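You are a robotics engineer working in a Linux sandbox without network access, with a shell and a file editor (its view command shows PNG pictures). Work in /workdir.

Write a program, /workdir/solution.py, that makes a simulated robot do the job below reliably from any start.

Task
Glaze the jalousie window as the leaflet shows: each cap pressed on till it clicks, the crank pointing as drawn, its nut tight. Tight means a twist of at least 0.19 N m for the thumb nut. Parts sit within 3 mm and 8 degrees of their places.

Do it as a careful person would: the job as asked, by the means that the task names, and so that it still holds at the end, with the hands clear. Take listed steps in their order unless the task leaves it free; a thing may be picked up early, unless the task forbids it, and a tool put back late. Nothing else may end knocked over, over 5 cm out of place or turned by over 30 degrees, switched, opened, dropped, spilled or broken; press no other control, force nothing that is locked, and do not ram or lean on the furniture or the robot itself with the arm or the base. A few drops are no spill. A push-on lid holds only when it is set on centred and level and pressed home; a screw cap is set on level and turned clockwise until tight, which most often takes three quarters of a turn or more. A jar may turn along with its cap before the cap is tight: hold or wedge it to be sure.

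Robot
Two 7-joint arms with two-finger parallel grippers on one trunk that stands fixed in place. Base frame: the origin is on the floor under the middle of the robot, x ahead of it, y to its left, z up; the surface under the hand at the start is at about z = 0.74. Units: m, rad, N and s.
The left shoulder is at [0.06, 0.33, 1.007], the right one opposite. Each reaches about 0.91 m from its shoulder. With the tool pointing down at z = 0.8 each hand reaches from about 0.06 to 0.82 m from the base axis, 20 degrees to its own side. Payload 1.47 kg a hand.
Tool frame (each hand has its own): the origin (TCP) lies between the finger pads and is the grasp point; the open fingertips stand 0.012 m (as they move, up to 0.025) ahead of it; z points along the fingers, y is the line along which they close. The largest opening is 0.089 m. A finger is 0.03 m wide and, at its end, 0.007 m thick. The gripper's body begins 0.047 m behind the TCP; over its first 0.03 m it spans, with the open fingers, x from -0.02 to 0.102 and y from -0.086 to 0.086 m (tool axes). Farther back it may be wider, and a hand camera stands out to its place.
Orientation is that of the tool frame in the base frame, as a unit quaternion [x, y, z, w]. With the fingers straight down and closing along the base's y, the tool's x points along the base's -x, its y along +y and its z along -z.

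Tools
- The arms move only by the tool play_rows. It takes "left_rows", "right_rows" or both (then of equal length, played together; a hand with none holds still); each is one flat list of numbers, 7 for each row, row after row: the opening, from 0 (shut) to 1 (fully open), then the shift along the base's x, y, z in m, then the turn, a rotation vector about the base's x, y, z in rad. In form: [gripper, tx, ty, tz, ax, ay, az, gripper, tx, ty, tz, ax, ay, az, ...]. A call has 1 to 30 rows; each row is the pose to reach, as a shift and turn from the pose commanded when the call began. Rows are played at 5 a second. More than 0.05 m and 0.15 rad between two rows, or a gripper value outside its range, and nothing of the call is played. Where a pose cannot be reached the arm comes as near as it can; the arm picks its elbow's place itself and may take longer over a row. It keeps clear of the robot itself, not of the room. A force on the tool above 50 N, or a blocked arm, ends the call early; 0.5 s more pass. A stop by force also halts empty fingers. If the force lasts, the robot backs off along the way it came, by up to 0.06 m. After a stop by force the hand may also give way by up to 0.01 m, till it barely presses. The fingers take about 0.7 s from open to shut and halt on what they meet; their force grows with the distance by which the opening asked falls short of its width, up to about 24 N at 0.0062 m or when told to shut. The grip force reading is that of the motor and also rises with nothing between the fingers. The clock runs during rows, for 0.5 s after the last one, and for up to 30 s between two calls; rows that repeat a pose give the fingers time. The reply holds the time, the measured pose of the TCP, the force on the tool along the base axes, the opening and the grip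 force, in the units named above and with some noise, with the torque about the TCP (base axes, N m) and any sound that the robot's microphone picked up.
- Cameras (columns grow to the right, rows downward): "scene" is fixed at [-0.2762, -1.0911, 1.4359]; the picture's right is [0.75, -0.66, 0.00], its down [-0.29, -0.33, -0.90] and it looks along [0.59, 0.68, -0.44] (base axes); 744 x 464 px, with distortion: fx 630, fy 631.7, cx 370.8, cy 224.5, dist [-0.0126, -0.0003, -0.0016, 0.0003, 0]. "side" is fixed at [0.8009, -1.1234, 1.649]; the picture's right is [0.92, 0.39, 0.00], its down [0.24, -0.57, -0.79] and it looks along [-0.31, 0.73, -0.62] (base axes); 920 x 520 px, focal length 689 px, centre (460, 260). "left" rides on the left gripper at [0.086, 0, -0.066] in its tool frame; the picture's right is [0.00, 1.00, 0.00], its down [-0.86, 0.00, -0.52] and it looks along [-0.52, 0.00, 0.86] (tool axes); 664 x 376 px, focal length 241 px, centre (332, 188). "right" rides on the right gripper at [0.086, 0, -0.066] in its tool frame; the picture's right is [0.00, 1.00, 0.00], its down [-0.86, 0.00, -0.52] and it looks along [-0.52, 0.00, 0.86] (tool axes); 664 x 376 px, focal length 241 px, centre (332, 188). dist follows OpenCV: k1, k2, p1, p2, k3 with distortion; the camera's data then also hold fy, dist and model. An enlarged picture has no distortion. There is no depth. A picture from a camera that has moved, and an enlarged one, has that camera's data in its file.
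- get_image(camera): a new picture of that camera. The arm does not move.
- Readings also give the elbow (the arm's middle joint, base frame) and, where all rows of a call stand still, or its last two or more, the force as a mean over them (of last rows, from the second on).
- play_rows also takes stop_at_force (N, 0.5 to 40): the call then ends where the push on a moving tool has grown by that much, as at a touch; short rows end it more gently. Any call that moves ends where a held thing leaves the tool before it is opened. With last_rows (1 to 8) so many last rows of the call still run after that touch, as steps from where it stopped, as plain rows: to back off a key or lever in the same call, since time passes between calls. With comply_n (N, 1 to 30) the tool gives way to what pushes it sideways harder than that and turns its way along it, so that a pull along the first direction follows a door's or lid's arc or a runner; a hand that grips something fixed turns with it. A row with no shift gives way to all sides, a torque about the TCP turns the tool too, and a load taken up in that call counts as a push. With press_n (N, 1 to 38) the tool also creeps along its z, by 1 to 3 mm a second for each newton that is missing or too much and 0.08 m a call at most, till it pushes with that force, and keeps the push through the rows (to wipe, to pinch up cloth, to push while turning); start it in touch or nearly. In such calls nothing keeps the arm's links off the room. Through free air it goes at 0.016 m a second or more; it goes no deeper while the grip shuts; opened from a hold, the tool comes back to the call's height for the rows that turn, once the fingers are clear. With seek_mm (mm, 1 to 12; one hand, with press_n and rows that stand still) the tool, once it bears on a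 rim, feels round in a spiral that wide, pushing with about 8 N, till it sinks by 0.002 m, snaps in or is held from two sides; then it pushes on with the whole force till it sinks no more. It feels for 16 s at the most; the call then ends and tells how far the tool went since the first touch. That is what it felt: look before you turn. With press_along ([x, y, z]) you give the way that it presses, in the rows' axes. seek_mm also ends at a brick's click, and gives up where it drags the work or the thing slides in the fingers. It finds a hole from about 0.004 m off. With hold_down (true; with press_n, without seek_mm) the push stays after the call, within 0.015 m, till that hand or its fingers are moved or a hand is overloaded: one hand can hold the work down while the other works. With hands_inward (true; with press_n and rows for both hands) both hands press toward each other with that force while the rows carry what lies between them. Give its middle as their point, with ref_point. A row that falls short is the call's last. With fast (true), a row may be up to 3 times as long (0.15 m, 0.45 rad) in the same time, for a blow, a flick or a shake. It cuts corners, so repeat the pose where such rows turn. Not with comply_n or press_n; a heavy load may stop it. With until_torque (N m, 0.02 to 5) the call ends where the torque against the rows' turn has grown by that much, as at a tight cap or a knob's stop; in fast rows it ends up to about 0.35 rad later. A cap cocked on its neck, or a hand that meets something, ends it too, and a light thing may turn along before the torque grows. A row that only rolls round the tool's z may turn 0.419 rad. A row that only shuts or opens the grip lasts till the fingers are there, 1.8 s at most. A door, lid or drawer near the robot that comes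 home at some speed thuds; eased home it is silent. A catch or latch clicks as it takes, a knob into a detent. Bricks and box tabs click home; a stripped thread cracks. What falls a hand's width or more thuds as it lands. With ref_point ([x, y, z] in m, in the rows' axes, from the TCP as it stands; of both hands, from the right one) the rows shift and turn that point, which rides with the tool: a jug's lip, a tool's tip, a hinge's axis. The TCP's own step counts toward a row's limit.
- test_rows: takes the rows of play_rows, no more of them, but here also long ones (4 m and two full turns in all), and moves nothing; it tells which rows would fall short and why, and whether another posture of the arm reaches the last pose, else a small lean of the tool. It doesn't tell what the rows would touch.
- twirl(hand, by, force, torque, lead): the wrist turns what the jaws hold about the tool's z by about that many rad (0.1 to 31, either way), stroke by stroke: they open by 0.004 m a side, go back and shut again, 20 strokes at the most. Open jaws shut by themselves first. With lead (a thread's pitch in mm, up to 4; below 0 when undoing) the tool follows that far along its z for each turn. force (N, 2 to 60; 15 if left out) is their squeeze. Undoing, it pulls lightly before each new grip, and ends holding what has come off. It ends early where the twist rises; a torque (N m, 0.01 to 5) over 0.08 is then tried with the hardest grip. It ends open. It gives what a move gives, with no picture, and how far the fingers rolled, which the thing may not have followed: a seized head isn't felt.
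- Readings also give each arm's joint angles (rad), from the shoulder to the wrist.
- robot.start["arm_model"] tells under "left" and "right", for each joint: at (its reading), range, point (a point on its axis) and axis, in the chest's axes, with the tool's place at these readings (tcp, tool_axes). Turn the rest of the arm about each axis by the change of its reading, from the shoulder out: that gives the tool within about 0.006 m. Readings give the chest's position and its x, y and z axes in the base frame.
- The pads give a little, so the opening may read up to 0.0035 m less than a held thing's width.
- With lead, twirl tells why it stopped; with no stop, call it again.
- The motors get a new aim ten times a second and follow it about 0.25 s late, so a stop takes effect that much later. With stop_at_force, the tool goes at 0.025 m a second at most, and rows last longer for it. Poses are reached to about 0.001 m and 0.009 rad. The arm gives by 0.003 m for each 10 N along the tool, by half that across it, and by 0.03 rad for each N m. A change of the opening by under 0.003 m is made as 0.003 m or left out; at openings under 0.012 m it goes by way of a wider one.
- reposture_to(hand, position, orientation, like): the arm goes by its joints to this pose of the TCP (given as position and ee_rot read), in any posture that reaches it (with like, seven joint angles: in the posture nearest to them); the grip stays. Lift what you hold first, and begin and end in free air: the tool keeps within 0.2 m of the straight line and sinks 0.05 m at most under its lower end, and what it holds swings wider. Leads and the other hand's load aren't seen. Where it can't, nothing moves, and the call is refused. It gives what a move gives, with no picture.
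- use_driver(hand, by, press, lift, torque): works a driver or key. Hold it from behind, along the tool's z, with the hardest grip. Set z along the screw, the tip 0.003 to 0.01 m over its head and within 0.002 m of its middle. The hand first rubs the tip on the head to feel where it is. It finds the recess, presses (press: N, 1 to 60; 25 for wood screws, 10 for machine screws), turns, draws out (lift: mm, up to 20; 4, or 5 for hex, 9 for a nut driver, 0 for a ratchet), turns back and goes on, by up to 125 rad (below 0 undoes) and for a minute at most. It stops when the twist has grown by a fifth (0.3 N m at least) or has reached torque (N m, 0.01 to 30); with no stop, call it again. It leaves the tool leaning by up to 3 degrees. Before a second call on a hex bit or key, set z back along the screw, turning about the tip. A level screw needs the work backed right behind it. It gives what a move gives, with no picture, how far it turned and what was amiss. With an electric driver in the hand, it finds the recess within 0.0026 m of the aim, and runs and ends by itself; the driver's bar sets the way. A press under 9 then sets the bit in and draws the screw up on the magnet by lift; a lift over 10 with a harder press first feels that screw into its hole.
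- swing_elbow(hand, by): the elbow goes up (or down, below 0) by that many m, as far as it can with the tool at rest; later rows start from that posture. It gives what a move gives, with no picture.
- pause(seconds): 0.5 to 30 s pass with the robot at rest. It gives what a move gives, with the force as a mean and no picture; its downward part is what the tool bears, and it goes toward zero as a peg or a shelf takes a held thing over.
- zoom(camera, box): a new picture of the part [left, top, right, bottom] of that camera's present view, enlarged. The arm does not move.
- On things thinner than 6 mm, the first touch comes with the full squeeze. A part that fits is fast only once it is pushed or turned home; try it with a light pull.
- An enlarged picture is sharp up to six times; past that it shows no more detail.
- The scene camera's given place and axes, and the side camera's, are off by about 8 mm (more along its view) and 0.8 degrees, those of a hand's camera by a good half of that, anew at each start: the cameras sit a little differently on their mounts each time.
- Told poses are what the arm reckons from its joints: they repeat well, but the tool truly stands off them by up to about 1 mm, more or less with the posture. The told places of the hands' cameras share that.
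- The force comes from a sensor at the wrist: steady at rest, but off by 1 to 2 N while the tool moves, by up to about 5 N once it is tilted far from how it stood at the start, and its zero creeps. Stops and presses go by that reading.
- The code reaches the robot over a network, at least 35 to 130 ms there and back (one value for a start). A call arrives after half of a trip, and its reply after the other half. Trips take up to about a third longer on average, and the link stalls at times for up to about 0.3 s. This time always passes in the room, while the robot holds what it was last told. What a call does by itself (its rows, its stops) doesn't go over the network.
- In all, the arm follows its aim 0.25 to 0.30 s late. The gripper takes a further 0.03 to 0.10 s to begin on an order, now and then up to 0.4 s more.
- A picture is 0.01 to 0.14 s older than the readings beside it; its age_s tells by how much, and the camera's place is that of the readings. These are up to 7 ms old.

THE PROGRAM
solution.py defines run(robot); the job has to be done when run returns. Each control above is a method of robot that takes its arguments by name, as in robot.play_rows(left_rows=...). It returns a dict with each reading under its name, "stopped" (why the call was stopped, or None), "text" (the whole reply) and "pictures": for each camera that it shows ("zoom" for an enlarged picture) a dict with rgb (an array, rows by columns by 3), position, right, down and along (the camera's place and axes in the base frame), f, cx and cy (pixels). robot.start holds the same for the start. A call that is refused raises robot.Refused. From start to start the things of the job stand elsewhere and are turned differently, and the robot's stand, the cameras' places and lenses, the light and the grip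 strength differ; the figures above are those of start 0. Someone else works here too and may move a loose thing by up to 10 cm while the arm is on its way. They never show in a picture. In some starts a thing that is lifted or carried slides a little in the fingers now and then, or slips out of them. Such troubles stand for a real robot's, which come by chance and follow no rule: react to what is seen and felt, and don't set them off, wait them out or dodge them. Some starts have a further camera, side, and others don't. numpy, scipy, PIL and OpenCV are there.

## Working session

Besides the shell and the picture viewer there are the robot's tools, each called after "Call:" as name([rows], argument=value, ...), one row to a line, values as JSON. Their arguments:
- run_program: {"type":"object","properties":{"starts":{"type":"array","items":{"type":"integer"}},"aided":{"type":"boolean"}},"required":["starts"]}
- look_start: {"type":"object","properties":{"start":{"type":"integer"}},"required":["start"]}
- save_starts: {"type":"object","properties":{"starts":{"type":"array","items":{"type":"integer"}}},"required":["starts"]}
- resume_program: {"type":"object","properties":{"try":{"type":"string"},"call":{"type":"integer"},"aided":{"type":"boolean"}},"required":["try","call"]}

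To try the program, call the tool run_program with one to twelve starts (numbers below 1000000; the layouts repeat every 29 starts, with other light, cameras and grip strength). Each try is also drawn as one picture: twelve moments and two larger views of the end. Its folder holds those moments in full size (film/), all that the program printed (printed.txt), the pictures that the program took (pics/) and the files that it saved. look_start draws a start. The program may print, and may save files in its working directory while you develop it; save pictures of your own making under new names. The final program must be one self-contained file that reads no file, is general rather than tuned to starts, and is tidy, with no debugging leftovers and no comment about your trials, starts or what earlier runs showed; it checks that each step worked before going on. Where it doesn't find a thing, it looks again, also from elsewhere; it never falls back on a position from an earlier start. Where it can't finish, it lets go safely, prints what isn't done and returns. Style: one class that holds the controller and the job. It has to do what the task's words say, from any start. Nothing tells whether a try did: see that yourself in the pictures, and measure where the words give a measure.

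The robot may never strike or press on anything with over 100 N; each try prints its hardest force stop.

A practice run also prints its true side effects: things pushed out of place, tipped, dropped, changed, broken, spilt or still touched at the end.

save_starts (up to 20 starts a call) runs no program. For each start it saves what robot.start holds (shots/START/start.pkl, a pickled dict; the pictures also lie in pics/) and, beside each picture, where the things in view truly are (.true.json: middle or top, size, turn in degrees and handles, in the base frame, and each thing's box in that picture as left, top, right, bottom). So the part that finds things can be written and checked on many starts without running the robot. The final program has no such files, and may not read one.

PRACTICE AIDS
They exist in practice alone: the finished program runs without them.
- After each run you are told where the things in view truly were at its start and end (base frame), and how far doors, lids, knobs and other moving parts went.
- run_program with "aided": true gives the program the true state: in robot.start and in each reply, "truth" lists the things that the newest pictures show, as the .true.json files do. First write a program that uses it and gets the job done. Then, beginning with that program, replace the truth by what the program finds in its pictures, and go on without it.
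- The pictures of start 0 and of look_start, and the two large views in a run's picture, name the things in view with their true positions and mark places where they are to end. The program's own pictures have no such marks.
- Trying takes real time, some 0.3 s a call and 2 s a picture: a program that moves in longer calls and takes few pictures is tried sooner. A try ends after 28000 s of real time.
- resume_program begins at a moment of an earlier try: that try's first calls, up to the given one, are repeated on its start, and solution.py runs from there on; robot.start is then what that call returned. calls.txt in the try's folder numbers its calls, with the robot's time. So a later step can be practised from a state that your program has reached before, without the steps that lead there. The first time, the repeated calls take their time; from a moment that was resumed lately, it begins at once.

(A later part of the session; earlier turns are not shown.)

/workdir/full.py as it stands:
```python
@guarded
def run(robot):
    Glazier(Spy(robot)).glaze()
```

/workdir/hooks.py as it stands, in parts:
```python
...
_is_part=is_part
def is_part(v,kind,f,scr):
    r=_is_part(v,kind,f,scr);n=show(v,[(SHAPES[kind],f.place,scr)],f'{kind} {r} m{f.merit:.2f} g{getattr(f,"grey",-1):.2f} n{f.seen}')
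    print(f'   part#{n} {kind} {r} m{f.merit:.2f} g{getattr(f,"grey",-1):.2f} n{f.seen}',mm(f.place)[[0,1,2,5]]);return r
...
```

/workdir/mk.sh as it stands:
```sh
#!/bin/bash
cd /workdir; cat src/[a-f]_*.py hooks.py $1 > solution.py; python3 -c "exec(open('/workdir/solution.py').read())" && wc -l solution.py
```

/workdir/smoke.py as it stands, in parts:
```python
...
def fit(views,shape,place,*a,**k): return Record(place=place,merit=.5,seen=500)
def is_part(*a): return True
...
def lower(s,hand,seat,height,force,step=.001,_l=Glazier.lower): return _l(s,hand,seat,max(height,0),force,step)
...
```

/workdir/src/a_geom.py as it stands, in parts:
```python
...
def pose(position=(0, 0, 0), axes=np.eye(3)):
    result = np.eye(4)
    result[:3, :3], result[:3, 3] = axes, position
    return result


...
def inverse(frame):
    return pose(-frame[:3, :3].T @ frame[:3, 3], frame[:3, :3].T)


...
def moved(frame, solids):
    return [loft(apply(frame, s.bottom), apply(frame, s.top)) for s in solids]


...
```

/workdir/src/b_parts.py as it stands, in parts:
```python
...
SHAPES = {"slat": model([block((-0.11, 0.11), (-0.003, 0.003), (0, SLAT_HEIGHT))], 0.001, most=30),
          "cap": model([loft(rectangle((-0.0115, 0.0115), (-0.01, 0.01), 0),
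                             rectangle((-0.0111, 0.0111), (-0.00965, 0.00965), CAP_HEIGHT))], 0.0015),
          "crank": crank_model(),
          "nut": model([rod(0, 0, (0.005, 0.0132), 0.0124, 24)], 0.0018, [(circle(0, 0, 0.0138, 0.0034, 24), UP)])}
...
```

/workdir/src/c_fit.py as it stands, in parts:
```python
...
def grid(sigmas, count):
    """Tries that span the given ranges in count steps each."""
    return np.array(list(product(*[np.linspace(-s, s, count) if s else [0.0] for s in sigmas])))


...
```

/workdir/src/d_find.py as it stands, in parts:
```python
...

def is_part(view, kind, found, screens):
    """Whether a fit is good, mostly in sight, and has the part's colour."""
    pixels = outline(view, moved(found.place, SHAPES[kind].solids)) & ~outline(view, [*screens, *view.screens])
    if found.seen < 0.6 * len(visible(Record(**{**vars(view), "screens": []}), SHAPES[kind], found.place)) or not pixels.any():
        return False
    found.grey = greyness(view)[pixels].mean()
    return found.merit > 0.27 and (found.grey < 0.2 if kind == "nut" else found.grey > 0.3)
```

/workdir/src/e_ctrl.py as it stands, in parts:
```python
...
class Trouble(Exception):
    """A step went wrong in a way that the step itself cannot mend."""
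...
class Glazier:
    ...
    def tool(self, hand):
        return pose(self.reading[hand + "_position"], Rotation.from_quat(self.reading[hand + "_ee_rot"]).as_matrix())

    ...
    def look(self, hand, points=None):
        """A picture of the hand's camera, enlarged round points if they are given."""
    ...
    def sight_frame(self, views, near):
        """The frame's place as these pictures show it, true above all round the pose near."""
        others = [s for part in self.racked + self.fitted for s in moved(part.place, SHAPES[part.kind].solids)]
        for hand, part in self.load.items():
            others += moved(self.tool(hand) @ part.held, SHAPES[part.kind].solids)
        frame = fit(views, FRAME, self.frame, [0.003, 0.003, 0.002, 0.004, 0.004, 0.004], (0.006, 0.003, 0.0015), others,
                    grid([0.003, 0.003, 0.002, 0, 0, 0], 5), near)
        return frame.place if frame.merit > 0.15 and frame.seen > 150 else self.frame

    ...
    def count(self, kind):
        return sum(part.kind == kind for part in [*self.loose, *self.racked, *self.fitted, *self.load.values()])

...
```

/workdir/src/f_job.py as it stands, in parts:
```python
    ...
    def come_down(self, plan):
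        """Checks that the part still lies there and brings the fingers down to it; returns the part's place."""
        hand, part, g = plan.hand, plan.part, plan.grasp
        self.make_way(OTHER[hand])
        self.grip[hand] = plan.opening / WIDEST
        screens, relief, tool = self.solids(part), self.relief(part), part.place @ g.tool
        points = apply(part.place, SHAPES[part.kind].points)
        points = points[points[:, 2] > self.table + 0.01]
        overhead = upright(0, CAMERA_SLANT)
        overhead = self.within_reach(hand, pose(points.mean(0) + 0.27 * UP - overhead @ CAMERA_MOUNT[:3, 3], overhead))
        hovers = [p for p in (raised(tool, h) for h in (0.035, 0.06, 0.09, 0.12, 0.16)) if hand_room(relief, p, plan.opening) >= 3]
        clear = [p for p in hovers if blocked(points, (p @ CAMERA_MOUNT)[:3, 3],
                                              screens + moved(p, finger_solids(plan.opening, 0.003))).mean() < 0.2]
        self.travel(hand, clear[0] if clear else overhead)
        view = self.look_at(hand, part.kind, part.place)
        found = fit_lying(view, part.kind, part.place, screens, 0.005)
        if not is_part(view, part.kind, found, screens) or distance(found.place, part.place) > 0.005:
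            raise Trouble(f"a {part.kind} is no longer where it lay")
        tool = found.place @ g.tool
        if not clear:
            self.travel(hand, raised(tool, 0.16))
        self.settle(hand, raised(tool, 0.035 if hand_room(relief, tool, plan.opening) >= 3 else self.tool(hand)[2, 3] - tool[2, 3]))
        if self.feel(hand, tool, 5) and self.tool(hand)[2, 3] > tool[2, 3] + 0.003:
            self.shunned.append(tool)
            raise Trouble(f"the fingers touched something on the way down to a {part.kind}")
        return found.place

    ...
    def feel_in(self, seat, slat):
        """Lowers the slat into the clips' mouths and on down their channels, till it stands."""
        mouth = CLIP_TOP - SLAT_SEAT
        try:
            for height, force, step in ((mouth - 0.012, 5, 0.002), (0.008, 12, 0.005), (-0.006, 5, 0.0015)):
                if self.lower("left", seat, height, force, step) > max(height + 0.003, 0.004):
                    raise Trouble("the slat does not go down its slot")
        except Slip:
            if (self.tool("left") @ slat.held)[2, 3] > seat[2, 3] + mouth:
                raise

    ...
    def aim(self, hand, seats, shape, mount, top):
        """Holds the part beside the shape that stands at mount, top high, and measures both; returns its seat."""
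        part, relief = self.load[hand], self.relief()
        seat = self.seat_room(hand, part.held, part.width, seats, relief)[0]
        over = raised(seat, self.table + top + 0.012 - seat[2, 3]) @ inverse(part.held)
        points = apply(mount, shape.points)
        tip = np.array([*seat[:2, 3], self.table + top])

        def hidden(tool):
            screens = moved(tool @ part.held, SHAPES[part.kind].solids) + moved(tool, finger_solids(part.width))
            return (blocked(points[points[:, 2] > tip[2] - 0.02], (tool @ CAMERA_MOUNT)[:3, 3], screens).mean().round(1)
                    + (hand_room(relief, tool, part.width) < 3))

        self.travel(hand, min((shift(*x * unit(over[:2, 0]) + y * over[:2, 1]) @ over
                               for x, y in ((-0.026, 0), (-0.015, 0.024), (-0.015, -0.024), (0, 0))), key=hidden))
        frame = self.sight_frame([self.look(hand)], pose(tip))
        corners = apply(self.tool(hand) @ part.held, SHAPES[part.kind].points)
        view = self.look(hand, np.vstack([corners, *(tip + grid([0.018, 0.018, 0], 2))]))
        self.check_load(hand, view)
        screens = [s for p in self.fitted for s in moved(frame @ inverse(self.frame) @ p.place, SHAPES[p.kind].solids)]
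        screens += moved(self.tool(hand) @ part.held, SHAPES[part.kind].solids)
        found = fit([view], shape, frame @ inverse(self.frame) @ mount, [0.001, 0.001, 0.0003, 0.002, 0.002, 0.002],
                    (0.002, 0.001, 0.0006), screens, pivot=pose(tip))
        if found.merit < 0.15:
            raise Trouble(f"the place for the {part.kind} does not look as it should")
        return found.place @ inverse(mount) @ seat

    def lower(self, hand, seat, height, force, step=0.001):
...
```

```bash
cd /workdir; cat sm lg; ls runs | tail -12; ./sm 029; W=170 ./lg runs/029_start6 | grep -n -i -B8 -A25 "no longer" | head -120
```

```text
#!/bin/bash
# summary of all logs of a run
for d in /workdir/runs/$1_*; do echo "### $(basename $d)  $(grep '^==' $d/log.txt | tail -1)"; grep -E '^[A-Za-z]|left the tool|thud|crack|50 N|^  twist' $d/log.txt | sed -e 's/; the commanded pose is now the measured one//' -e 's/  */ /g' | cut -c1-${W:-170}; done
#!/bin/bash
# last log, shortened
d=${1:-$(ls -d /workdir/runs/* | tail -1)}; [ -d "$d" ] || d=$(ls -d /workdir/runs/$1* | tail -1)
sed -e 's/stopped in row \([0-9]*\) ([a-z]* hand): the force on the tool changed by as much as was asked.*got/row \1 force/' -e "s/'stop_at_force'/f/" -e 's/play_rows //' -e 's/  */ /g' -e 's/\[ /[/g' $d/log.txt | cut -c1-${W:-200}
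028_start0
028_start2
028_start4
028_start5
028_start6
028_start7
029_start0
029_start2
029_start4
029_start5
029_start6
029_start7
### 029_start0  == the_thumb_nut: call 489 t=610 real=528
slat 1: the slat does not go down its slot
the thumb nut: the place for the nut does not look as it should
The window is glazed.
### 029_start2  == the_thumb_nut: call 526 t=627 real=514
far cap 1: a cap is no longer where it lay
The window is glazed.
### 029_start4  == the_thumb_nut: call 552 t=686 real=580
far cap 2: the cap does not go on
near cap 1: a cap is no longer where it lay
near cap 3: the place for the cap does not look as it should
the thumb nut: the place for the nut does not look as it should
the thumb nut: the place for the nut does not look as it should
the thumb nut: a nut is no longer where it lay
the thumb nut: the place for the nut does not look as it should
the thumb nut: the place for the nut does not look as it should
the thumb nut: the place for the nut does not look as it should
Not done: the thumb nut
### 029_start5  == the_thumb_nut: call 494 t=645 real=538
The window is glazed.
### 029_start6  == the_thumb_nut: call 603 t=765 real=638
near cap 4: a cap is no longer where it lay
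near cap 4: a cap is no longer where it lay
near cap 4: a cap is no longer where it lay
 [454] t=551.7 play_rows {'stop_at_force': 2.5} STOP stopped in row 16 (right hand): the held thing left the tool []
near cap 4: the cap slipped from the fingers
The window is glazed.
### 029_start7  == the_crank: call 546 t=596 real=498
clearing the frame: a nut is no longer where it lay
slat 3: the slat does not go down its slot
 [403] t=487.9 play_rows {'fast': True} STOP stopped in row 16 (right hand): the held thing left the tool ['heard: thud']
the crank: the crank slipped from the fingers
the crank: no part that is needed is in sight and in reach
the crank: no part that is needed is in sight and in reach
the crank: no part that is needed is in sight and in reach
the crank: no part that is needed is in sight and in reach
the crank: no part that is needed is in sight and in reach
Not done: the crank, the thumb nut
181- fit#113 [383] aim m0.32 n160 d [-0.6 0.1 0.1 0. -0. 0. ]
182- [387] lower to 2.6 f3 -> 2.8 [0.2 -0.3 2.8 -0.1 -0. -0.4] [-1.7, -0.8, 0.3] 
183- [388] t=484.9 {f: 15} STOP row 10 force ['heard: snap']
184- [388] lower to -18.0 f15 -> 1.6 [0.5 -0.1 1.6 0.1 -0.3 -0.3] [-1.2, -0.8, -0.6] STOP
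185- fit#114 [391] confirm m0.70 n92 d [0.5 0.1 3.5 -0.2 2.5 -0.2]
186-== near_cap_3: call 391 t=487 real=422
187- take [391] cap at [679.7 -192.8 -2.5] right cost 3.7 pitch 10 slide -8 w 23 open 37 head 88
188- part#115 cap False m0.73 g-1.00 n50 [679.9 -192.8 739.6 -2.2]
189:near cap 4: a cap is no longer where it lay
190- fit#116 [398] sight_frame m0.31 n658 d [-0.8 -0.4 -2.1 -0.1 -0. -0.1]
191- part#117 nut True m0.34 g0.00 n106 [741.5 -199.2 739.6 -0. ]
192- fit#118 [402] sight_frame m0.45 n274 d [-0.1 1.1 -1.2 0. 0. -0. ]
193- part#119 cap False m0.14 g0.64 n119 [438.2 -246.3 739.6 61.6]
194- part#120 cap True m0.45 g0.72 n119 [680. -193.5 739.6 -2.5]
195- fit#121 [407] sight_frame m0.33 n476 d [-0.3 0.2 0.9 -0. -0.1 0. ]
196- part#122 crank True m0.44 g0.65 n178 [438.9 -245.5 739.6 65.2]
197- take [408] cap at [680. -193.5 -2.5] right cost 5.7 pitch 10 slide -4 w 23 open 31 head 87
198- part#123 cap False m0.74 g-1.00 n47 [680.2 -193.1 739.6 -2.2]
199:near cap 4: a cap is no longer where it lay
200- fit#124 [415] sight_frame m0.30 n652 d [0.7 0.4 1.3 0. -0.1 -0. ]
201- part#125 nut True m0.40 g0.00 n106 [738.4 -198.6 739.6 -0. ]
202- fit#126 [419] sight_frame m0.44 n319 d [0.2 0.4 -1.1 0. -0. -0. ]
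203- part#127 cap False m0.14 g0.53 n119 [441.4 -247.7 739.6 60.5]
204- part#128 cap True m0.44 g0.72 n119 [679.5 -192.7 739.6 -2.4]
205- fit#129 [424] sight_frame m0.34 n462 d [-0.9 0.7 0.7 -0. -0.1 0. ]
206- part#130 crank True m0.46 g0.65 n173 [439.7 -246.3 739.6 65.2]
207- take [425] cap at [679.5 -192.7 -2.4] right cost 3.7 pitch 10 slide -8 w 23 open 37 head 88
208- part#131 cap False m0.63 g-1.00 n47 [679.2 -192.8 739.5 -2.4]
209:near cap 4: a cap is no longer where it lay
210- fit#132 [432] sight_frame m0.31 n655 d [-0.6 -0.8 -2. -0.1 -0.1 -0.1]
211- part#133 nut True m0.35 g0.00 n106 [741.3 -198.6 739.6 -0. ]
212- fit#134 [436] sight_frame m0.45 n272 d [-0.2 1.1 -1.3 0. -0. -0. ]
213- part#135 cap False m0.13 g0.64 n119 [438. -246. 739.6 60.9]
214- part#136 cap True m0.43 g0.72 n119 [679.9 -193.2 739.6 -2.5]
215- fit#137 [441] sight_frame m0.34 n474 d [-0.9 0.4 0.8 -0.1 -0.1 -0. ]
216- part#138 crank True m0.46 g0.66 n181 [439.9 -245.5 739.6 65.2]
217- take [442] cap at [679.9 -193.2 -2.5] right cost 3.2 pitch 20 slide -8 w 23 open 37 head 87
218- part#139 cap True m0.60 g0.98 n59 [680. -192.8 739.6 -2.2]
219- lifted t= 545.4 23.0 28.1 [-0.6, -0.4, -0.1]
220- [454] t=551.7 {f: 2.5} STOP stopped in row 16 (right hand): the held thing left the tool; the commanded pose is now the measured one []
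221-near cap 4: the cap slipped from the fingers
222- fit#140 [459] sight_frame m0.30 n654 d [0.4 0.5 0.9 0. -0.1 0. ]
223- part#141 nut True m0.40 g0.00 n106 [738.2 -199.1 739.6 -0. ]
224- part#142 cap True m0.50 g0.65 n119 [526. -216.4 739.6 0.8]
225- fit#143 [464] sight_frame m0.44 n316 d [0.1 0.3 -1. 0. -0. -0. ]
226- fit#144 [467] sight_frame m0.34 n476 d [-1. 0.3 0.8 -0.1 -0.1 -0. ]
227- part#145 crank True m0.46 g0.66 n183 [439.9 -245.7 739.6 65.2]
228- take [468] cap at [526. -216.4 0.8] right cost 0.7 pitch 20 slide 0 w 23 open 37 head 91
229- part#146 cap True m0.54 g0.79 n94 [526.9 -215.9 739.7 0.6]
230- lifted t= 577.0 22.6 28.1 [-0.1, -0.5, -0.4]
231- fit#147 [478] sight_frame m0.33 n358 d [-0.4 0.5 0.3 -0.1 0.1 -0.1]
232- fit#148 [479] check_load m0.52 n64 d [1.3 0.1 -1.9 -0. 0. -0. ]
233- fit#149 [479] aim m0.36 n151 d [0.2 -0.1 0. 0. -0. 0. ]
234- [483] lower to 2.6 f3 -> 3.6 [0.2 -0.3 3.6 -0.1 0.1 0.2] [-0.3, -0.1, 2.3] 
```

```bash
cd /workdir; cp -r src old/src_0235; python3 - <<'E'
import re
def sub(f,a,b,n=1):
    s=open(f).read(); assert s.count(a)>=1,(f,a); open(f,'w').write(s.replace(a,b) if n==0 else s.replace(a,b,n))
sub('src/e_ctrl.py','frame.seen > 150','frame.seen > 80')
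sub('src/f_job.py','''        view = self.look(hand, np.vstack([corners, *(tip + grid([0.018, 0.018, 0], 2))]))
''','''        view = self.look(hand, np.vstack([*(corners + offset for offset in grid([0.006] * 3, 2)), tip + grid([0.018, 0.018, 0], 2)]))
''')
sub('src/f_job.py','''        screens = [s for p in self.fitted for s in moved(frame @ inverse(self.frame) @ p.place, SHAPES[p.kind].solids)]
        screens += moved(self.tool(hand) @ part.held, SHAPES[part.kind].solids)
        found = fit([view], shape, frame @ inverse(self.frame) @ mount, [0.001, 0.001, 0.0003, 0.002, 0.002, 0.002],
                    (0.002, 0.001, 0.0006), screens, pivot=pose(tip))
        if found.merit < 0.15:
            raise Trouble(f"the place for the {part.kind} does not look as it should")
        return found.place @ inverse(mount) @ seat
''','''        correction = frame @ inverse(self.frame)
        screens = [s for p in self.fitted for s in moved(correction @ p.place, SHAPES[p.kind].solids)]
        screens += moved(self.tool(hand) @ part.held, SHAPES[part.kind].solids)
        found = fit([view], shape, correction @ mount, [0.001, 0.001, 0.0003, 0.002, 0.002, 0.002], (0.003, 0.001, 0.0006),
                    screens, grid([0.0015, 0.0015, 0, 0, 0, 0], 5), pose(tip))
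        return (found.place @ inverse(mount) if found.merit > 0.15 else correction) @ seat
''')
sub('src/f_job.py','''            for height, force, step in ((mouth - 0.012, 5, 0.002), (0.008, 12, 0.005), (-0.006, 5, 0.0015)):
                if self.lower("left", seat, height, force, step) > max(height + 0.003, 0.004):
                    raise''','''            for height, force, step, pushes in ((mouth - 0.012, 5, 0.002, 1), (0.008, 12, 0.005, 1), (-0.006, 5, 0.0015, 3)):
                if all(self.lower("left", seat, height, force, step) > max(height + 0.003, 0.003) for _ in range(pushes)):
                    raise''')
sub('src/d_find.py','def is_part(view, kind, found, screens):','def is_part(view, kind, found, screens, in_sight=0.6):')
sub('src/d_find.py','found.seen < 0.6 * len','found.seen < in_sight * len')
sub('src/f_job.py','if not is_part(view, part.kind, found, screens) or','if not is_part(view, part.kind, found, screens, 0.3) or')
sub('hooks.py','def is_part(v,kind,f,scr):\n    r=_is_part(v,kind,f,scr)','def is_part(v,kind,f,scr,*a):\n    r=_is_part(v,kind,f,scr,*a)')
E
./mk.sh full.py; python3 smoke.py 4 | tail -3; cat smoke.py | head -60
```

```text
1599 solution.py
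  drag nut
The window is glazed.
4 calls 231
"""Kinematic mock: runs the job's control flow with vision stubbed out."""
import sys,glob,pickle,traceback
exec(''.join(open(f).read() for f in sorted(glob.glob('/workdir/src/[a-f]_*.py'))))
exec(open('/workdir/t5.py').read().split("from truth import truth")[1].split("if __name__")[0].join(["from truth import truth",""]))
class Mock:
    Refused=RuntimeError
    def __init__(s,st): s.start=st;s.r={k:v for k,v in st.items()};s.r['text']='heard: snap';s.r['stopped']=None;s.n=0;s.w={}
    def play_rows(s,**k):
        s.n+=1;s.r=dict(s.r);s.r['stopped']='the torque grew' if 'until_torque' in k else None
        for h in SIDE:
            if h+'_rows' in k:
                R=np.reshape(k[h+'_rows'],(-1,7));assert 1<=len(R)<=30,len(R);f=3 if k.get('fast') else 1
                d=np.diff(np.vstack([np.zeros(6),R[:,1:]]),axis=0);assert np.linalg.norm(d[:,:3],axis=1).max()<=.05*f,d
                s.r[h+'_position']=np.add(s.r[h+'_position'],R[-1,1:4]);s.r[h+'_ee_rot']=(Rotation.from_rotvec(R[-1,4:])*Rotation.from_quat(s.r[h+'_ee_rot'])).as_quat()
                s.r[h+'_grip_width']=max(R[-1,0]*WIDEST,s.w.get(h,0) if R[-1,0]==0 else 0)
                s.r[h+'_joint angles']=[0,0,0,0,0,0,G.wrist_roll(h,pose(s.r[h+'_position'],Rotation.from_quat(s.r[h+'_ee_rot']).as_matrix()))]
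        return s.r
    def test_rows(s,**k): return dict(text='every row is in reach' if s.n%17 else 'no')
    def reposture_to(s,**k): return s.r
    def pause(s,**k): return s.r
    def get_image(s,camera,**k):
        T=G.tool(camera)@CAMERA_MOUNT;p=dict(rgb=np.zeros((376,664,3),'uint8'),position=T[:3,3],right=T[:3,0],down=T[:3,1],along=T[:3,2],f=241,cx=332,cy=188)
        return dict(pictures={camera:p,'zoom':p},text='')
    zoom=get_image
def fit(views,shape,place,*a,**k): return Record(place=place,merit=.5,seen=500)
def is_part(*a): return True
def slat_colour(v,p): return next(x.colour for x in G.racked if distance(x.place,p)<.005)
_cd=Glazier.come_down
def cd(s,plan): s.robot.w[plan.hand]=plan.grasp.width;return _cd(s,plan)
Glazier.come_down=cd
_ts=Glazier.take_slat
def ts(s,*a): s.robot.w['left']=.006;return _ts(s,*a)
Glazier.take_slat=ts
_dr=Glazier.drag
def dr(s,plan):
    _dr(s,plan);plan.part.place=shift(*plan.way)@plan.part.place;s.loose.append(plan.part);print('  drag',plan.part.kind)
Glazier.drag=dr
def lower(s,hand,seat,height,force,step=.001,_l=Glazier.lower): return _l(s,hand,seat,max(height,0),force,step)
Glazier.lower=lower
for n in map(int,sys.argv[1:]):
    g,F=world(n);G=Glazier(Mock(g.robot.start));G.frame,G.leaflet,G.loose=g.frame,g.leaflet,g.loose
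    T=[t for t in truth(n) if t['name'].endswith('slat')];T.sort(key=lambda t:t['centre'][1])
    G.holder=flat(*np.mean([t['centre'] for t in T],0)[:2],.74,(T[0]['yaw']+90)*DEG)
    G.racked=[Record(kind='slat',place=G.holder@shift(0,y,SLAT_REST),offset=y,colour=t['name'].split()[0]) for y,t in zip(HOLDER_SLOTS,T)]
    G.glaze();print(n,'calls',G.robot.n)
```

Call:
run_program(starts=[29,30,32,33,36,37,38,39,40,41,42,43])

```text
start 29: the program ran to its end; ended at 605 s after 498 calls; force stops 0; side effects: none; picture: runs/030_start29/film.png
truly, at the start (base frame, m): green slat middle [0.49, 0.353, 0.798], turned -105.0 degrees; green slat middle [0.469, 0.276, 0.798], turned -105.0 degrees; frosted slat middle [0.501, 0.392, 0.798], turned -105.0 degrees; frosted slat middle [0.48, 0.315, 0.798], turned -105.0 degrees; window crank middle [0.346, -0.29, 0.757], turned -8.0 degrees; clip cap middle [0.43, -0.057, 0.748], turned -169.0 degrees; clip cap middle [0.469, 0.018, 0.748], turned 69.0 degrees; clip cap middle [0.664, -0.385, 0.748], turned 147.0 degrees; clip cap middle [0.573, -0.29, 0.748], turned 19.0 degrees; clip cap middle [0.379, -0.396, 0.748], turned -85.0 degrees; clip cap middle [0.525, -0.263, 0.748], turned -26.0 degrees; clip cap middle [0.518, -0.022, 0.748], turned -7.0 degrees; clip cap middle [0.642, -0.029, 0.748], turned -114.0 degrees; thumb nut middle [0.545, -0.527, 0.747], turned -17.0 degrees; slat holder middle [0.485, 0.334, 0.76], turned -105.0 degrees
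truly, at the end (base frame, m): green slat middle [0.464, 0.072, 0.804], turned -90.0 degrees; green slat middle [0.465, 0.161, 0.804], turned -90.0 degrees; frosted slat middle [0.464, -0.106, 0.804], turned -90.0 degrees; frosted slat middle [0.465, -0.017, 0.804], turned -90.0 degrees; window crank middle [0.385, -0.2, 0.813], turned -30.0 degrees; clip cap middle [0.359, -0.018, 0.863], turned 90.0 degrees; clip cap middle [0.359, 0.071, 0.863], turned 90.0 degrees; clip cap middle [0.571, 0.071, 0.863], turned 90.0 degrees; clip cap middle [0.571, -0.018, 0.863], turned 90.0 degrees; clip cap middle [0.571, 0.16, 0.863], turned -90.0 degrees; clip cap middle [0.359, 0.16, 0.863], turned -91.0 degrees; clip cap middle [0.571, -0.107, 0.863], turned -90.0 degrees; clip cap middle [0.359, -0.107, 0.863], turned 90.0 degrees; thumb nut middle [0.36, -0.185, 0.815], turned -37.0 degrees; slat holder middle [0.485, 0.334, 0.76], turned -105.0 degrees
real 523

start 30: the program ran to its end; ended at 620 s after 494 calls; force stops 0; side effects: none; picture: runs/030_start30/film.png
truly, at the start (base frame, m): green slat middle [0.559, 0.491, 0.798], turned -113.0 degrees; green slat middle [0.527, 0.417, 0.798], turned -113.0 degrees; frosted slat middle [0.575, 0.527, 0.798], turned -113.0 degrees; frosted slat middle [0.543, 0.454, 0.798], turned -113.0 degrees; window crank middle [0.465, 0.207, 0.757], turned 173.0 degrees; clip cap middle [0.413, -0.024, 0.748], turned 153.0 degrees; clip cap middle [0.662, -0.294, 0.748], turned -124.0 degrees; clip cap middle [0.506, 0.081, 0.748], turned 70.0 degrees; clip cap middle [0.31, -0.155, 0.748], turned 55.0 degrees; clip cap middle [0.442, -0.219, 0.748], turned 173.0 degrees; clip cap middle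 [0.586, -0.181, 0.748], turned -4.0 degrees; clip cap middle [0.569, -0.001, 0.748], turned -89.0 degrees; clip cap middle [0.684, -0.249, 0.748], turned 158.0 degrees; thumb nut middle [0.302, -0.234, 0.747], turned -103.0 degrees
truly, at the end (base frame, m): green slat middle [0.416, 0.222, 0.804], turned -90.0 degrees; green slat middle [0.416, 0.311, 0.804], turned -90.0 degrees; frosted slat middle [0.416, 0.044, 0.804], turned -90.0 degrees; frosted slat middle [0.415, 0.133, 0.804], turned -90.0 degrees; window crank middle [0.335, -0.05, 0.813], turned -30.0 degrees; clip cap middle [0.309, 0.221, 0.863], turned -90.0 degrees; clip cap middle [0.309, 0.31, 0.863], turned -90.0 degrees; clip cap middle [0.309, 0.132, 0.863], turned -89.0 degrees; clip cap middle [0.521, 0.31, 0.863], turned 90.0 degrees; clip cap middle [0.521, 0.132, 0.863], turned 91.0 degrees; clip cap middle [0.521, 0.043, 0.863], turned -90.0 degrees; clip cap middle [0.309, 0.043, 0.863], turned -90.0 degrees; clip cap middle [0.521, 0.221, 0.863], turned 89.0 degrees; thumb nut middle [0.31, -0.035, 0.815], turned -122.0 degrees; slat holder middle [0.551, 0.472, 0.76], turned -113.0 degrees
real 530

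start 32: the program ran to its end; ended at 777 s after 635 calls; force stops 0; side effects: none; picture: runs/030_start32/film.png
truly, at the start (base frame, m): green slat middle [0.529, 0.464, 0.798], turned -97.0 degrees; green slat middle [0.519, 0.384, 0.798], turned -97.0 degrees; frosted slat middle [0.534, 0.503, 0.798], turned -97.0 degrees; frosted slat middle [0.524, 0.424, 0.798], turned -97.0 degrees; window crank middle [0.632, 0.106, 0.757], turned 38.0 degrees; clip cap middle [0.737, -0.049, 0.748], turned -58.0 degrees; clip cap middle [0.54, -0.167, 0.748], turned 18.0 degrees; clip cap middle [0.771, -0.097, 0.748], turned 126.0 degrees; clip cap middle [0.649, -0.209, 0.748], turned -11.0 degrees; clip cap middle [0.54, 0.029, 0.748], turned 117.0 degrees; clip cap middle [0.489, -0.012, 0.748], turned -52.0 degrees; clip cap middle [0.643, -0.051, 0.748], turned 18.0 degrees; clip cap middle [0.488, -0.208, 0.748], turned -143.0 degrees; thumb nut middle [0.579, -0.283, 0.747], turned 138.0 degrees; slat holder middle [0.526, 0.444, 0.76], turned -97.0 degrees
truly, at the end (base frame, m): green slat middle [0.566, 0.171, 0.804], turned -90.0 degrees; green slat middle [0.566, 0.26, 0.804], turned -90.0 degrees; frosted slat middle [0.565, -0.007, 0.804], turned -90.0 degrees; frosted slat middle [0.565, 0.082, 0.804], turned -90.0 degrees; window crank middle [0.485, -0.1, 0.813], turned -30.0 degrees; clip cap middle [0.459, -0.007, 0.863], turned -90.0 degrees; clip cap middle [0.459, 0.082, 0.863], turned -90.0 degrees; clip cap middle [0.671, -0.007, 0.863], turned 90.0 degrees; clip cap middle [0.671, 0.082, 0.863], turned -90.0 degrees; clip cap middle [0.671, 0.171, 0.863], turned 90.0 degrees; clip cap middle [0.459, 0.171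, 0.863], turned 90.0 degrees; clip cap middle [0.459, 0.26, 0.863], turned -90.0 degrees; clip cap middle [0.671, 0.26, 0.863], turned -91.0 degrees; thumb nut middle [0.46, -0.085, 0.815], turned 116.0 degrees; slat holder middle [0.526, 0.443, 0.76], turned -97.0 degrees
real 672

start 33: the program ran to its end; ended at 367 s after 304 calls; force stops 0; side effects: jl slat2 is still touched; picture: runs/030_start33/film.png
truly, at the start (base frame, m): green slat middle [0.66, 0.47, 0.798], turned -93.0 degrees; green slat middle [0.656, 0.39, 0.798], turned -93.0 degrees; frosted slat middle [0.661, 0.51, 0.798], turned -93.0 degrees; frosted slat middle [0.658, 0.43, 0.798], turned -93.0 degrees; window crank middle [0.611, 0.045, 0.757], turned 28.0 degrees; clip cap middle [0.508, -0.305, 0.748], turned 171.0 degrees; clip cap middle [0.463, -0.381, 0.748], turned 136.0 degrees; clip cap middle [0.606, -0.18, 0.748], turned -83.0 degrees; clip cap middle [0.552, -0.081, 0.748], turned -101.0 degrees; clip cap middle [0.558, -0.239, 0.748], turned 145.0 degrees; clip cap middle [0.482, -0.172, 0.748], turned 81.0 degrees; clip cap middle [0.677, -0.358, 0.748], turned 73.0 degrees; clip cap middle [0.567, -0.468, 0.748], turned 87.0 degrees; thumb nut middle [0.666, -0.079, 0.747], turned 85.0 degrees
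truly, at the end (base frame, m): green slat middle [0.565, 0.171, 0.804], turned -90.0 degrees; green slat middle [0.566, 0.26, 0.804], turned -90.0 degrees; frosted slat middle [0.366, 0.519, 0.992], turned -90.0 degrees; frosted slat middle [0.565, 0.082, 0.804], turned -90.0 degrees; window crank middle [0.467, -0.246, 0.757], turned 2.0 degrees; clip cap middle [0.508, -0.305, 0.748], turned 171.0 degrees; clip cap middle [0.463, -0.381, 0.748], turned 136.0 degrees; clip cap middle [0.606, -0.18, 0.748], turned -83.0 degrees; clip cap middle [0.541, -0.173, 0.748], turned -90.0 degrees; clip cap middle [0.558, -0.239, 0.748], turned 145.0 degrees; clip cap middle [0.482, -0.172, 0.748], turned 81.0 degrees; clip cap middle [0.677, -0.358, 0.748], turned 73.0 degrees; clip cap middle [0.567, -0.468, 0.748], turned 87.0 degrees; thumb nut middle [0.437, -0.187, 0.747], turned 86.0 degrees; slat holder middle [0.659, 0.45, 0.76], turned -93.0 degrees
real 321

start 36: the program ran to its end; ended at 695 s after 616 calls; force stops 0; side effects: none; picture: runs/030_start36/film.png
truly, at the start (base frame, m): green slat middle [0.402, 0.341, 0.798], turned -91.0 degrees; green slat middle [0.4, 0.261, 0.798], turned -91.0 degrees; frosted slat middle [0.402, 0.381, 0.798], turned -91.0 degrees; frosted slat middle [0.401, 0.301, 0.798], turned -91.0 degrees; window crank middle [0.657, -0.53, 0.757], turned 31.0 degrees; clip cap middle [0.443, 0.079, 0.748], turned 159.0 degrees; clip cap middle [0.671, -0.107, 0.748], turned -128.0 degrees; clip cap middle [0.45, -0.374, 0.748], turned 130.0 degrees; clip cap middle [0.595, -0.369, 0.748], turned -164.0 degrees; clip cap middle [0.615, -0.226, 0.748], turned 170.0 degrees; clip cap middle [0.528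, -0.519, 0.748], turned -109.0 degrees; clip cap middle [0.385, -0.253, 0.748], turned -15.0 degrees; clip cap middle [0.659, -0.3, 0.748], turned 102.0 degrees; thumb nut middle [0.463, -0.156, 0.747], turned 120.0 degrees; slat holder middle [0.401, 0.321, 0.76], turned -91.0 degrees
truly, at the end (base frame, m): green slat middle [0.465, 0.072, 0.804], turned -90.0 degrees; green slat middle [0.465, 0.16, 0.804], turned -90.0 degrees; frosted slat middle [0.464, -0.107, 0.804], turned -90.0 degrees; frosted slat middle [0.464, -0.017, 0.804], turned -90.0 degrees; window crank middle [0.385, -0.2, 0.813], turned -31.0 degrees; clip cap middle [0.359, 0.071, 0.863], turned 90.0 degrees; clip cap middle [0.359, 0.16, 0.863], turned 90.0 degrees; clip cap middle [0.571, 0.16, 0.863], turned 90.0 degrees; clip cap middle [0.571, -0.107, 0.863], turned -90.0 degrees; clip cap middle [0.359, -0.018, 0.863], turned 90.0 degrees; clip cap middle [0.571, -0.018, 0.863], turned -90.0 degrees; clip cap middle [0.359, -0.107, 0.863], turned -90.0 degrees; clip cap middle [0.571, 0.071, 0.863], turned 90.0 degrees; thumb nut middle [0.36, -0.185, 0.815], turned 162.0 degrees; slat holder middle [0.401, 0.321, 0.76], turned -91.0 degrees
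real 598

start 37: the program ran to its end; ended at 806 s after 700 calls; force stops 1, the hardest at 50 N; side effects: none; picture: runs/030_start37/film.png
truly, at the start (base frame, m): green slat middle [0.469, 0.346, 0.798], turned -69.0 degrees; green slat middle [0.497, 0.271, 0.798], turned -69.0 degrees; frosted slat middle [0.455, 0.383, 0.798], turned -69.0 degrees; frosted slat middle [0.483, 0.309, 0.798], turned -69.0 degrees; window crank middle [0.532, -0.17, 0.757], turned -162.0 degrees; clip cap middle [0.572, -0.531, 0.748], turned -11.0 degrees; clip cap middle [0.756, -0.411, 0.748], turned -75.0 degrees; clip cap middle [0.607, -0.261, 0.748], turned -138.0 degrees; clip cap middle [0.3, -0.217, 0.748], turned 133.0 degrees; clip cap middle [0.506, -0.058, 0.748], turned -98.0 degrees; clip cap middle [0.436, -0.014, 0.748], turned -105.0 degrees; clip cap middle [0.468, -0.114, 0.748], turned -84.0 degrees; clip cap middle [0.548, -0.252, 0.748], turned -76.0 degrees; thumb nut middle [0.411, -0.092, 0.747], turned -179.0 degrees; slat holder middle [0.476, 0.327, 0.76], turned -69.0 degrees
truly, at the end (base frame, m): green slat middle [0.466, 0.071, 0.804], turned -90.0 degrees; green slat middle [0.465, 0.16, 0.804], turned -90.0 degrees; frosted slat middle [0.465, -0.107, 0.804], turned -90.0 degrees; frosted slat middle [0.465, -0.018, 0.804], turned -90.0 degrees; window crank middle [0.387, -0.2, 0.811], turned -30.0 degrees; clip cap middle [0.571, 0.071, 0.863], turned 90.0 degrees; clip cap middle [0.571, 0.16, 0.863], turned -90.0 degrees; clip cap middle [0.571, -0.018, 0.863], turned 90.0 degrees; clip cap middle [0.359, -0.107, 0.863], turned 90.0 degrees; clip cap middle [0.571, -0.107, 0.863], turned -91.0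 degrees; clip cap middle [0.359, 0.071, 0.863], turned 91.0 degrees; clip cap middle [0.359, 0.16, 0.863], turned -90.0 degrees; clip cap middle [0.359, -0.018, 0.863], turned -90.0 degrees; thumb nut middle [0.486, -0.271, 0.747], turned -178.0 degrees; slat holder middle [0.476, 0.328, 0.76], turned -70.0 degrees
real 693

start 38: the program ran to its end; ended at 609 s after 484 calls; force stops 0; side effects: none; picture: runs/030_start38/film.png
truly, at the start (base frame, m): green slat middle [0.6, 0.304, 0.798], turned -98.0 degrees; green slat middle [0.589, 0.225, 0.798], turned -98.0 degrees; frosted slat middle [0.605, 0.344, 0.798], turned -98.0 degrees; frosted slat middle [0.595, 0.264, 0.798], turned -98.0 degrees; window crank middle [0.731, -0.314, 0.757], turned -75.0 degrees; clip cap middle [0.425, -0.36, 0.748], turned 148.0 degrees; clip cap middle [0.572, -0.318, 0.748], turned -27.0 degrees; clip cap middle [0.476, -0.371, 0.748], turned -167.0 degrees; clip cap middle [0.674, -0.371, 0.748], turned 140.0 degrees; clip cap middle [0.821, -0.39, 0.748], turned -14.0 degrees; clip cap middle [0.669, -0.436, 0.748], turned -108.0 degrees; clip cap middle [0.397, -0.293, 0.748], turned 74.0 degrees; clip cap middle [0.589, -0.432, 0.748], turned 91.0 degrees; thumb nut middle [0.589, -0.239, 0.747], turned -17.0 degrees; slat holder middle [0.597, 0.284, 0.76], turned -98.0 degrees
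truly, at the end (base frame, m): green slat middle [0.566, 0.02, 0.804], turned -90.0 degrees; green slat middle [0.564, 0.11, 0.804], turned -90.0 degrees; frosted slat middle [0.566, -0.157, 0.804], turned -90.0 degrees; frosted slat middle [0.565, -0.069, 0.804], turned -90.0 degrees; window crank middle [0.485, -0.25, 0.813], turned -30.0 degrees; clip cap middle [0.459, -0.068, 0.863], turned 90.0 degrees; clip cap middle [0.671, -0.157, 0.863], turned -90.0 degrees; clip cap middle [0.459, 0.021, 0.863], turned 90.0 degrees; clip cap middle [0.671, -0.068, 0.863], turned 90.0 degrees; clip cap middle [0.459, 0.11, 0.863], turned -90.0 degrees; clip cap middle [0.671, 0.11, 0.863], turned -90.0 degrees; clip cap middle [0.459, -0.157, 0.863], turned 90.0 degrees; clip cap middle [0.671, 0.021, 0.863], turned 90.0 degrees; thumb nut middle [0.46, -0.235, 0.815], turned -35.0 degrees
real 504

start 39: the program ran to its end; ended at 826 s after 661 calls; force stops 0; side effects: none; picture: runs/030_start39/film.png
truly, at the start (base frame, m): green slat middle [0.602, 0.309, 0.798], turned -58.0 degrees; green slat middle [0.644, 0.241, 0.798], turned -58.0 degrees; frosted slat middle [0.581, 0.343, 0.798], turned -58.0 degrees; frosted slat middle [0.623, 0.275, 0.798], turned -58.0 degrees; window crank middle [0.459, -0.53, 0.757], turned -124.0 degrees; clip cap middle [0.564, -0.435, 0.748], turned -169.0 degrees; clip cap middle [0.569, -0.3, 0.748], turned -116.0 degrees; clip cap middle [0.633, -0.546, 0.748], turned 82.0 degrees; clip cap middle [0.703, -0.508, 0.748], turned 39.0 degrees; clip cap middle [0.416, -0.377, 0.748], turned 147.0 degrees; clip cap middle [0.584, 0.003, 0.748], turned -127.0 degrees; clip cap middle [0.712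, -0.415, 0.748], turned 25.0 degrees; clip cap middle [0.522, -0.126, 0.748], turned 49.0 degrees; thumb nut middle [0.61, -0.368, 0.747], turned -72.0 degrees; slat holder middle [0.613, 0.292, 0.76], turned -58.0 degrees
truly, at the end (base frame, m): green slat middle [0.566, 0.021, 0.804], turned -90.0 degrees; green slat middle [0.566, 0.11, 0.804], turned -90.0 degrees; frosted slat middle [0.565, -0.157, 0.804], turned -90.0 degrees; frosted slat middle [0.565, -0.068, 0.804], turned -90.0 degrees; window crank middle [0.485, -0.25, 0.813], turned -30.0 degrees; clip cap middle [0.671, 0.021, 0.863], turned -91.0 degrees; clip cap middle [0.459, -0.157, 0.863], turned 91.0 degrees; clip cap middle [0.671, 0.11, 0.863], turned 90.0 degrees; clip cap middle [0.671, -0.068, 0.863], turned 90.0 degrees; clip cap middle [0.459, 0.11, 0.863], turned 90.0 degrees; clip cap middle [0.459, 0.021, 0.863], turned -90.0 degrees; clip cap middle [0.671, -0.157, 0.863], turned 90.0 degrees; clip cap middle [0.459, -0.068, 0.863], turned -91.0 degrees; thumb nut middle [0.46, -0.235, 0.815], turned -93.0 degrees
real 658

start 40: the program ran to its end; ended at 100 s after 94 calls; force stops 0; side effects: jl crank is still touched; picture: runs/030_start40/film.png
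truly, at the start (base frame, m): green slat middle [0.735, 0.32, 0.798], turned -64.0 degrees; green slat middle [0.771, 0.248, 0.798], turned -64.0 degrees; frosted slat middle [0.717, 0.355, 0.798], turned -64.0 degrees; frosted slat middle [0.753, 0.284, 0.798], turned -64.0 degrees; window crank middle [0.568, -0.039, 0.757], turned 50.0 degrees; clip cap middle [0.723, -0.354, 0.748], turned -137.0 degrees; clip cap middle [0.643, -0.093, 0.748], turned -113.0 degrees; clip cap middle [0.484, -0.298, 0.748], turned 179.0 degrees; clip cap middle [0.773, -0.243, 0.748], turned -110.0 degrees; clip cap middle [0.811, -0.102, 0.748], turned -21.0 degrees; clip cap middle [0.664, -0.587, 0.748], turned 180.0 degrees; clip cap middle [0.693, -0.226, 0.748], turned -163.0 degrees; clip cap middle [0.641, -0.291, 0.748], turned 78.0 degrees; thumb nut middle [0.49, -0.513, 0.747], turned 95.0 degrees
truly, at the end (base frame, m): green slat middle [0.735, 0.32, 0.798], turned -64.0 degrees; green slat middle [0.771, 0.248, 0.798], turned -64.0 degrees; frosted slat middle [0.717, 0.355, 0.798], turned -64.0 degrees; frosted slat middle [0.753, 0.284, 0.798], turned -64.0 degrees; window crank middle [0.348, 0.519, 1.057], turned -180.0 degrees; clip cap middle [0.723, -0.354, 0.748], turned -137.0 degrees; clip cap middle [0.576, -0.322, 0.748], turned -90.0 degrees; clip cap middle [0.484, -0.298, 0.748], turned 179.0 degrees; clip cap middle [0.773, -0.243, 0.748], turned -110.0 degrees; clip cap middle [0.811, -0.102, 0.748], turned -21.0 degrees; clip cap middle [0.664, -0.587, 0.748], turned 180.0 degrees; clip cap middle [0.693, -0.226, 0.748], turned -163.0 degrees; clip cap middle [0.641, -0.291, 0.748], turned 78.0 degrees; thumb nut middle [0.49, -0.513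, 0.747], turned 95.0 degrees
real 95

start 41: the program ran to its end; ended at 621 s after 549 calls; force stops 0; side effects: none; picture: runs/030_start41/film.png
truly, at the start (base frame, m): green slat middle [0.472, 0.613, 0.798], turned -79.0 degrees; green slat middle [0.488, 0.534, 0.798], turned -79.0 degrees; frosted slat middle [0.464, 0.652, 0.798], turned -79.0 degrees; frosted slat middle [0.48, 0.573, 0.798], turned -79.0 degrees; window crank middle [0.542, -0.322, 0.757], turned -53.0 degrees; clip cap middle [0.59, 0.086, 0.748], turned -3.0 degrees; clip cap middle [0.514, -0.214, 0.748], turned -14.0 degrees; clip cap middle [0.48, -0.133, 0.748], turned -62.0 degrees; clip cap middle [0.509, 0.161, 0.748], turned 58.0 degrees; clip cap middle [0.54, -0.116, 0.748], turned 99.0 degrees; clip cap middle [0.677, 0.25, 0.748], turned 95.0 degrees; clip cap middle [0.514, 0.114, 0.748], turned -57.0 degrees; clip cap middle [0.745, -0.083, 0.748], turned 30.0 degrees; thumb nut middle [0.485, -0.019, 0.747], turned -12.0 degrees; slat holder middle [0.476, 0.593, 0.76], turned -79.0 degrees
truly, at the end (base frame, m): green slat middle [0.516, 0.321, 0.804], turned -90.0 degrees; green slat middle [0.516, 0.41, 0.804], turned -90.0 degrees; frosted slat middle [0.516, 0.143, 0.804], turned -90.0 degrees; frosted slat middle [0.516, 0.232, 0.804], turned -90.0 degrees; window crank middle [0.437, 0.05, 0.811], turned -30.0 degrees; clip cap middle [0.409, 0.232, 0.863], turned -91.0 degrees; clip cap middle [0.621, 0.232, 0.863], turned 89.0 degrees; clip cap middle [0.621, 0.41, 0.863], turned -90.0 degrees; clip cap middle [0.409, 0.41, 0.863], turned -90.0 degrees; clip cap middle [0.621, 0.321, 0.863], turned 90.0 degrees; clip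 cap middle [0.409, 0.143, 0.863], turned 90.0 degrees; clip cap middle [0.409, 0.321, 0.863], turned -89.0 degrees; clip cap middle [0.621, 0.143, 0.863], turned 91.0 degrees; thumb nut middle [0.503, -0.022, 0.753], turned -93.0 degrees; slat holder middle [0.476, 0.593, 0.76], turned -79.0 degrees
real 513

start 42: the program ran to its end; ended at 775 s after 641 calls; force stops 0; side effects: none; picture: runs/030_start42/film.png
truly, at the start (base frame, m): green slat middle [0.58, 0.388, 0.798], turned -89.0 degrees; green slat middle [0.582, 0.308, 0.798], turned -89.0 degrees; frosted slat middle [0.579, 0.428, 0.798], turned -89.0 degrees; frosted slat middle [0.581, 0.348, 0.798], turned -89.0 degrees; window crank middle [0.704, -0.337, 0.757], turned -130.0 degrees; clip cap middle [0.691, -0.154, 0.748], turned -4.0 degrees; clip cap middle [0.596, 0.017, 0.748], turned 82.0 degrees; clip cap middle [0.613, -0.407, 0.748], turned 169.0 degrees; clip cap middle [0.596, -0.298, 0.748], turned -154.0 degrees; clip cap middle [0.596, -0.077, 0.748], turned -89.0 degrees; clip cap middle [0.578, -0.184, 0.748], turned -131.0 degrees; clip cap middle [0.661, -0.026, 0.748], turned 155.0 degrees; clip cap middle [0.754, -0.526, 0.748], turned -47.0 degrees; thumb nut middle [0.49, -0.392, 0.747], turned -120.0 degrees
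truly, at the end (base frame, m): green slat middle [0.615, 0.071, 0.804], turned -90.0 degrees; green slat middle [0.615, 0.161, 0.804], turned -90.0 degrees; frosted slat middle [0.615, -0.106, 0.804], turned -90.0 degrees; frosted slat middle [0.614, -0.018, 0.804], turned -90.0 degrees; window crank middle [0.535, -0.2, 0.813], turned -30.0 degrees; clip cap middle [0.721, -0.107, 0.863], turned -90.0 degrees; clip cap middle [0.509, -0.018, 0.863], turned 90.0 degrees; clip cap middle [0.721, 0.071, 0.863], turned 90.0 degrees; clip cap middle [0.509, 0.071, 0.863], turned 90.0 degrees; clip cap middle [0.509, -0.107, 0.863], turned 90.0 degrees; clip cap middle [0.509, 0.16, 0.863], turned -90.0 degrees; clip cap middle [0.721, -0.018, 0.863], turned 91.0 degrees; clip cap middle [0.721, 0.16, 0.863], turned -90.0 degrees; thumb nut middle [0.51, -0.185, 0.815], turned -140.0 degrees; slat holder middle [0.58, 0.369, 0.76], turned -89.0 degrees
real 641

start 43: the program ran to its end; ended at 282 s after 236 calls; force stops 0; side effects: none; picture: runs/030_start43/film.png
truly, at the start (base frame, m): green slat middle [0.698, 0.407, 0.798], turned -125.0 degrees; green slat middle [0.652, 0.342, 0.798], turned -125.0 degrees; frosted slat middle [0.721, 0.44, 0.798], turned -125.0 degrees; frosted slat middle [0.675, 0.375, 0.798], turned -125.0 degrees; window crank middle [0.792, -0.158, 0.757], turned 144.0 degrees; clip cap middle [0.65, -0.325, 0.748], turned 49.0 degrees; clip cap middle [0.706, -0.26, 0.748], turned -97.0 degrees; clip cap middle [0.765, -0.415, 0.748], turned -35.0 degrees; clip cap middle [0.513, -0.344, 0.748], turned -58.0 degrees; clip cap middle [0.585, 0.066, 0.748], turned -85.0 degrees; clip cap middle [0.695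, -0.091, 0.748], turned 106.0 degrees; clip cap middle [0.659, -0.035, 0.748], turned 136.0 degrees; clip cap middle [0.555, -0.259, 0.748], turned -139.0 degrees; thumb nut middle [0.603, -0.138, 0.747], turned 70.0 degrees
truly, at the end (base frame, m): green slat middle [0.697, 0.407, 0.798], turned -125.0 degrees; green slat middle [0.615, 0.211, 0.804], turned -90.0 degrees; frosted slat middle [0.721, 0.44, 0.798], turned -125.0 degrees; frosted slat middle [0.675, 0.375, 0.798], turned -125.0 degrees; window crank middle [0.792, -0.158, 0.757], turned 144.0 degrees; clip cap middle [0.65, -0.325, 0.748], turned 49.0 degrees; clip cap middle [0.706, -0.26, 0.748], turned -97.0 degrees; clip cap middle [0.765, -0.415, 0.748], turned -35.0 degrees; clip cap middle [0.513, -0.344, 0.748], turned -58.0 degrees; clip cap middle [0.651, -0.22, 0.748], turned -90.0 degrees; clip cap middle [0.516, -0.22, 0.748], turned 90.0 degrees; clip cap middle [0.591, -0.22, 0.748], turned 120.0 degrees; clip cap middle [0.555, -0.259, 0.748], turned -139.0 degrees; thumb nut middle [0.606, -0.266, 0.747], turned 41.0 degrees
real 243
```

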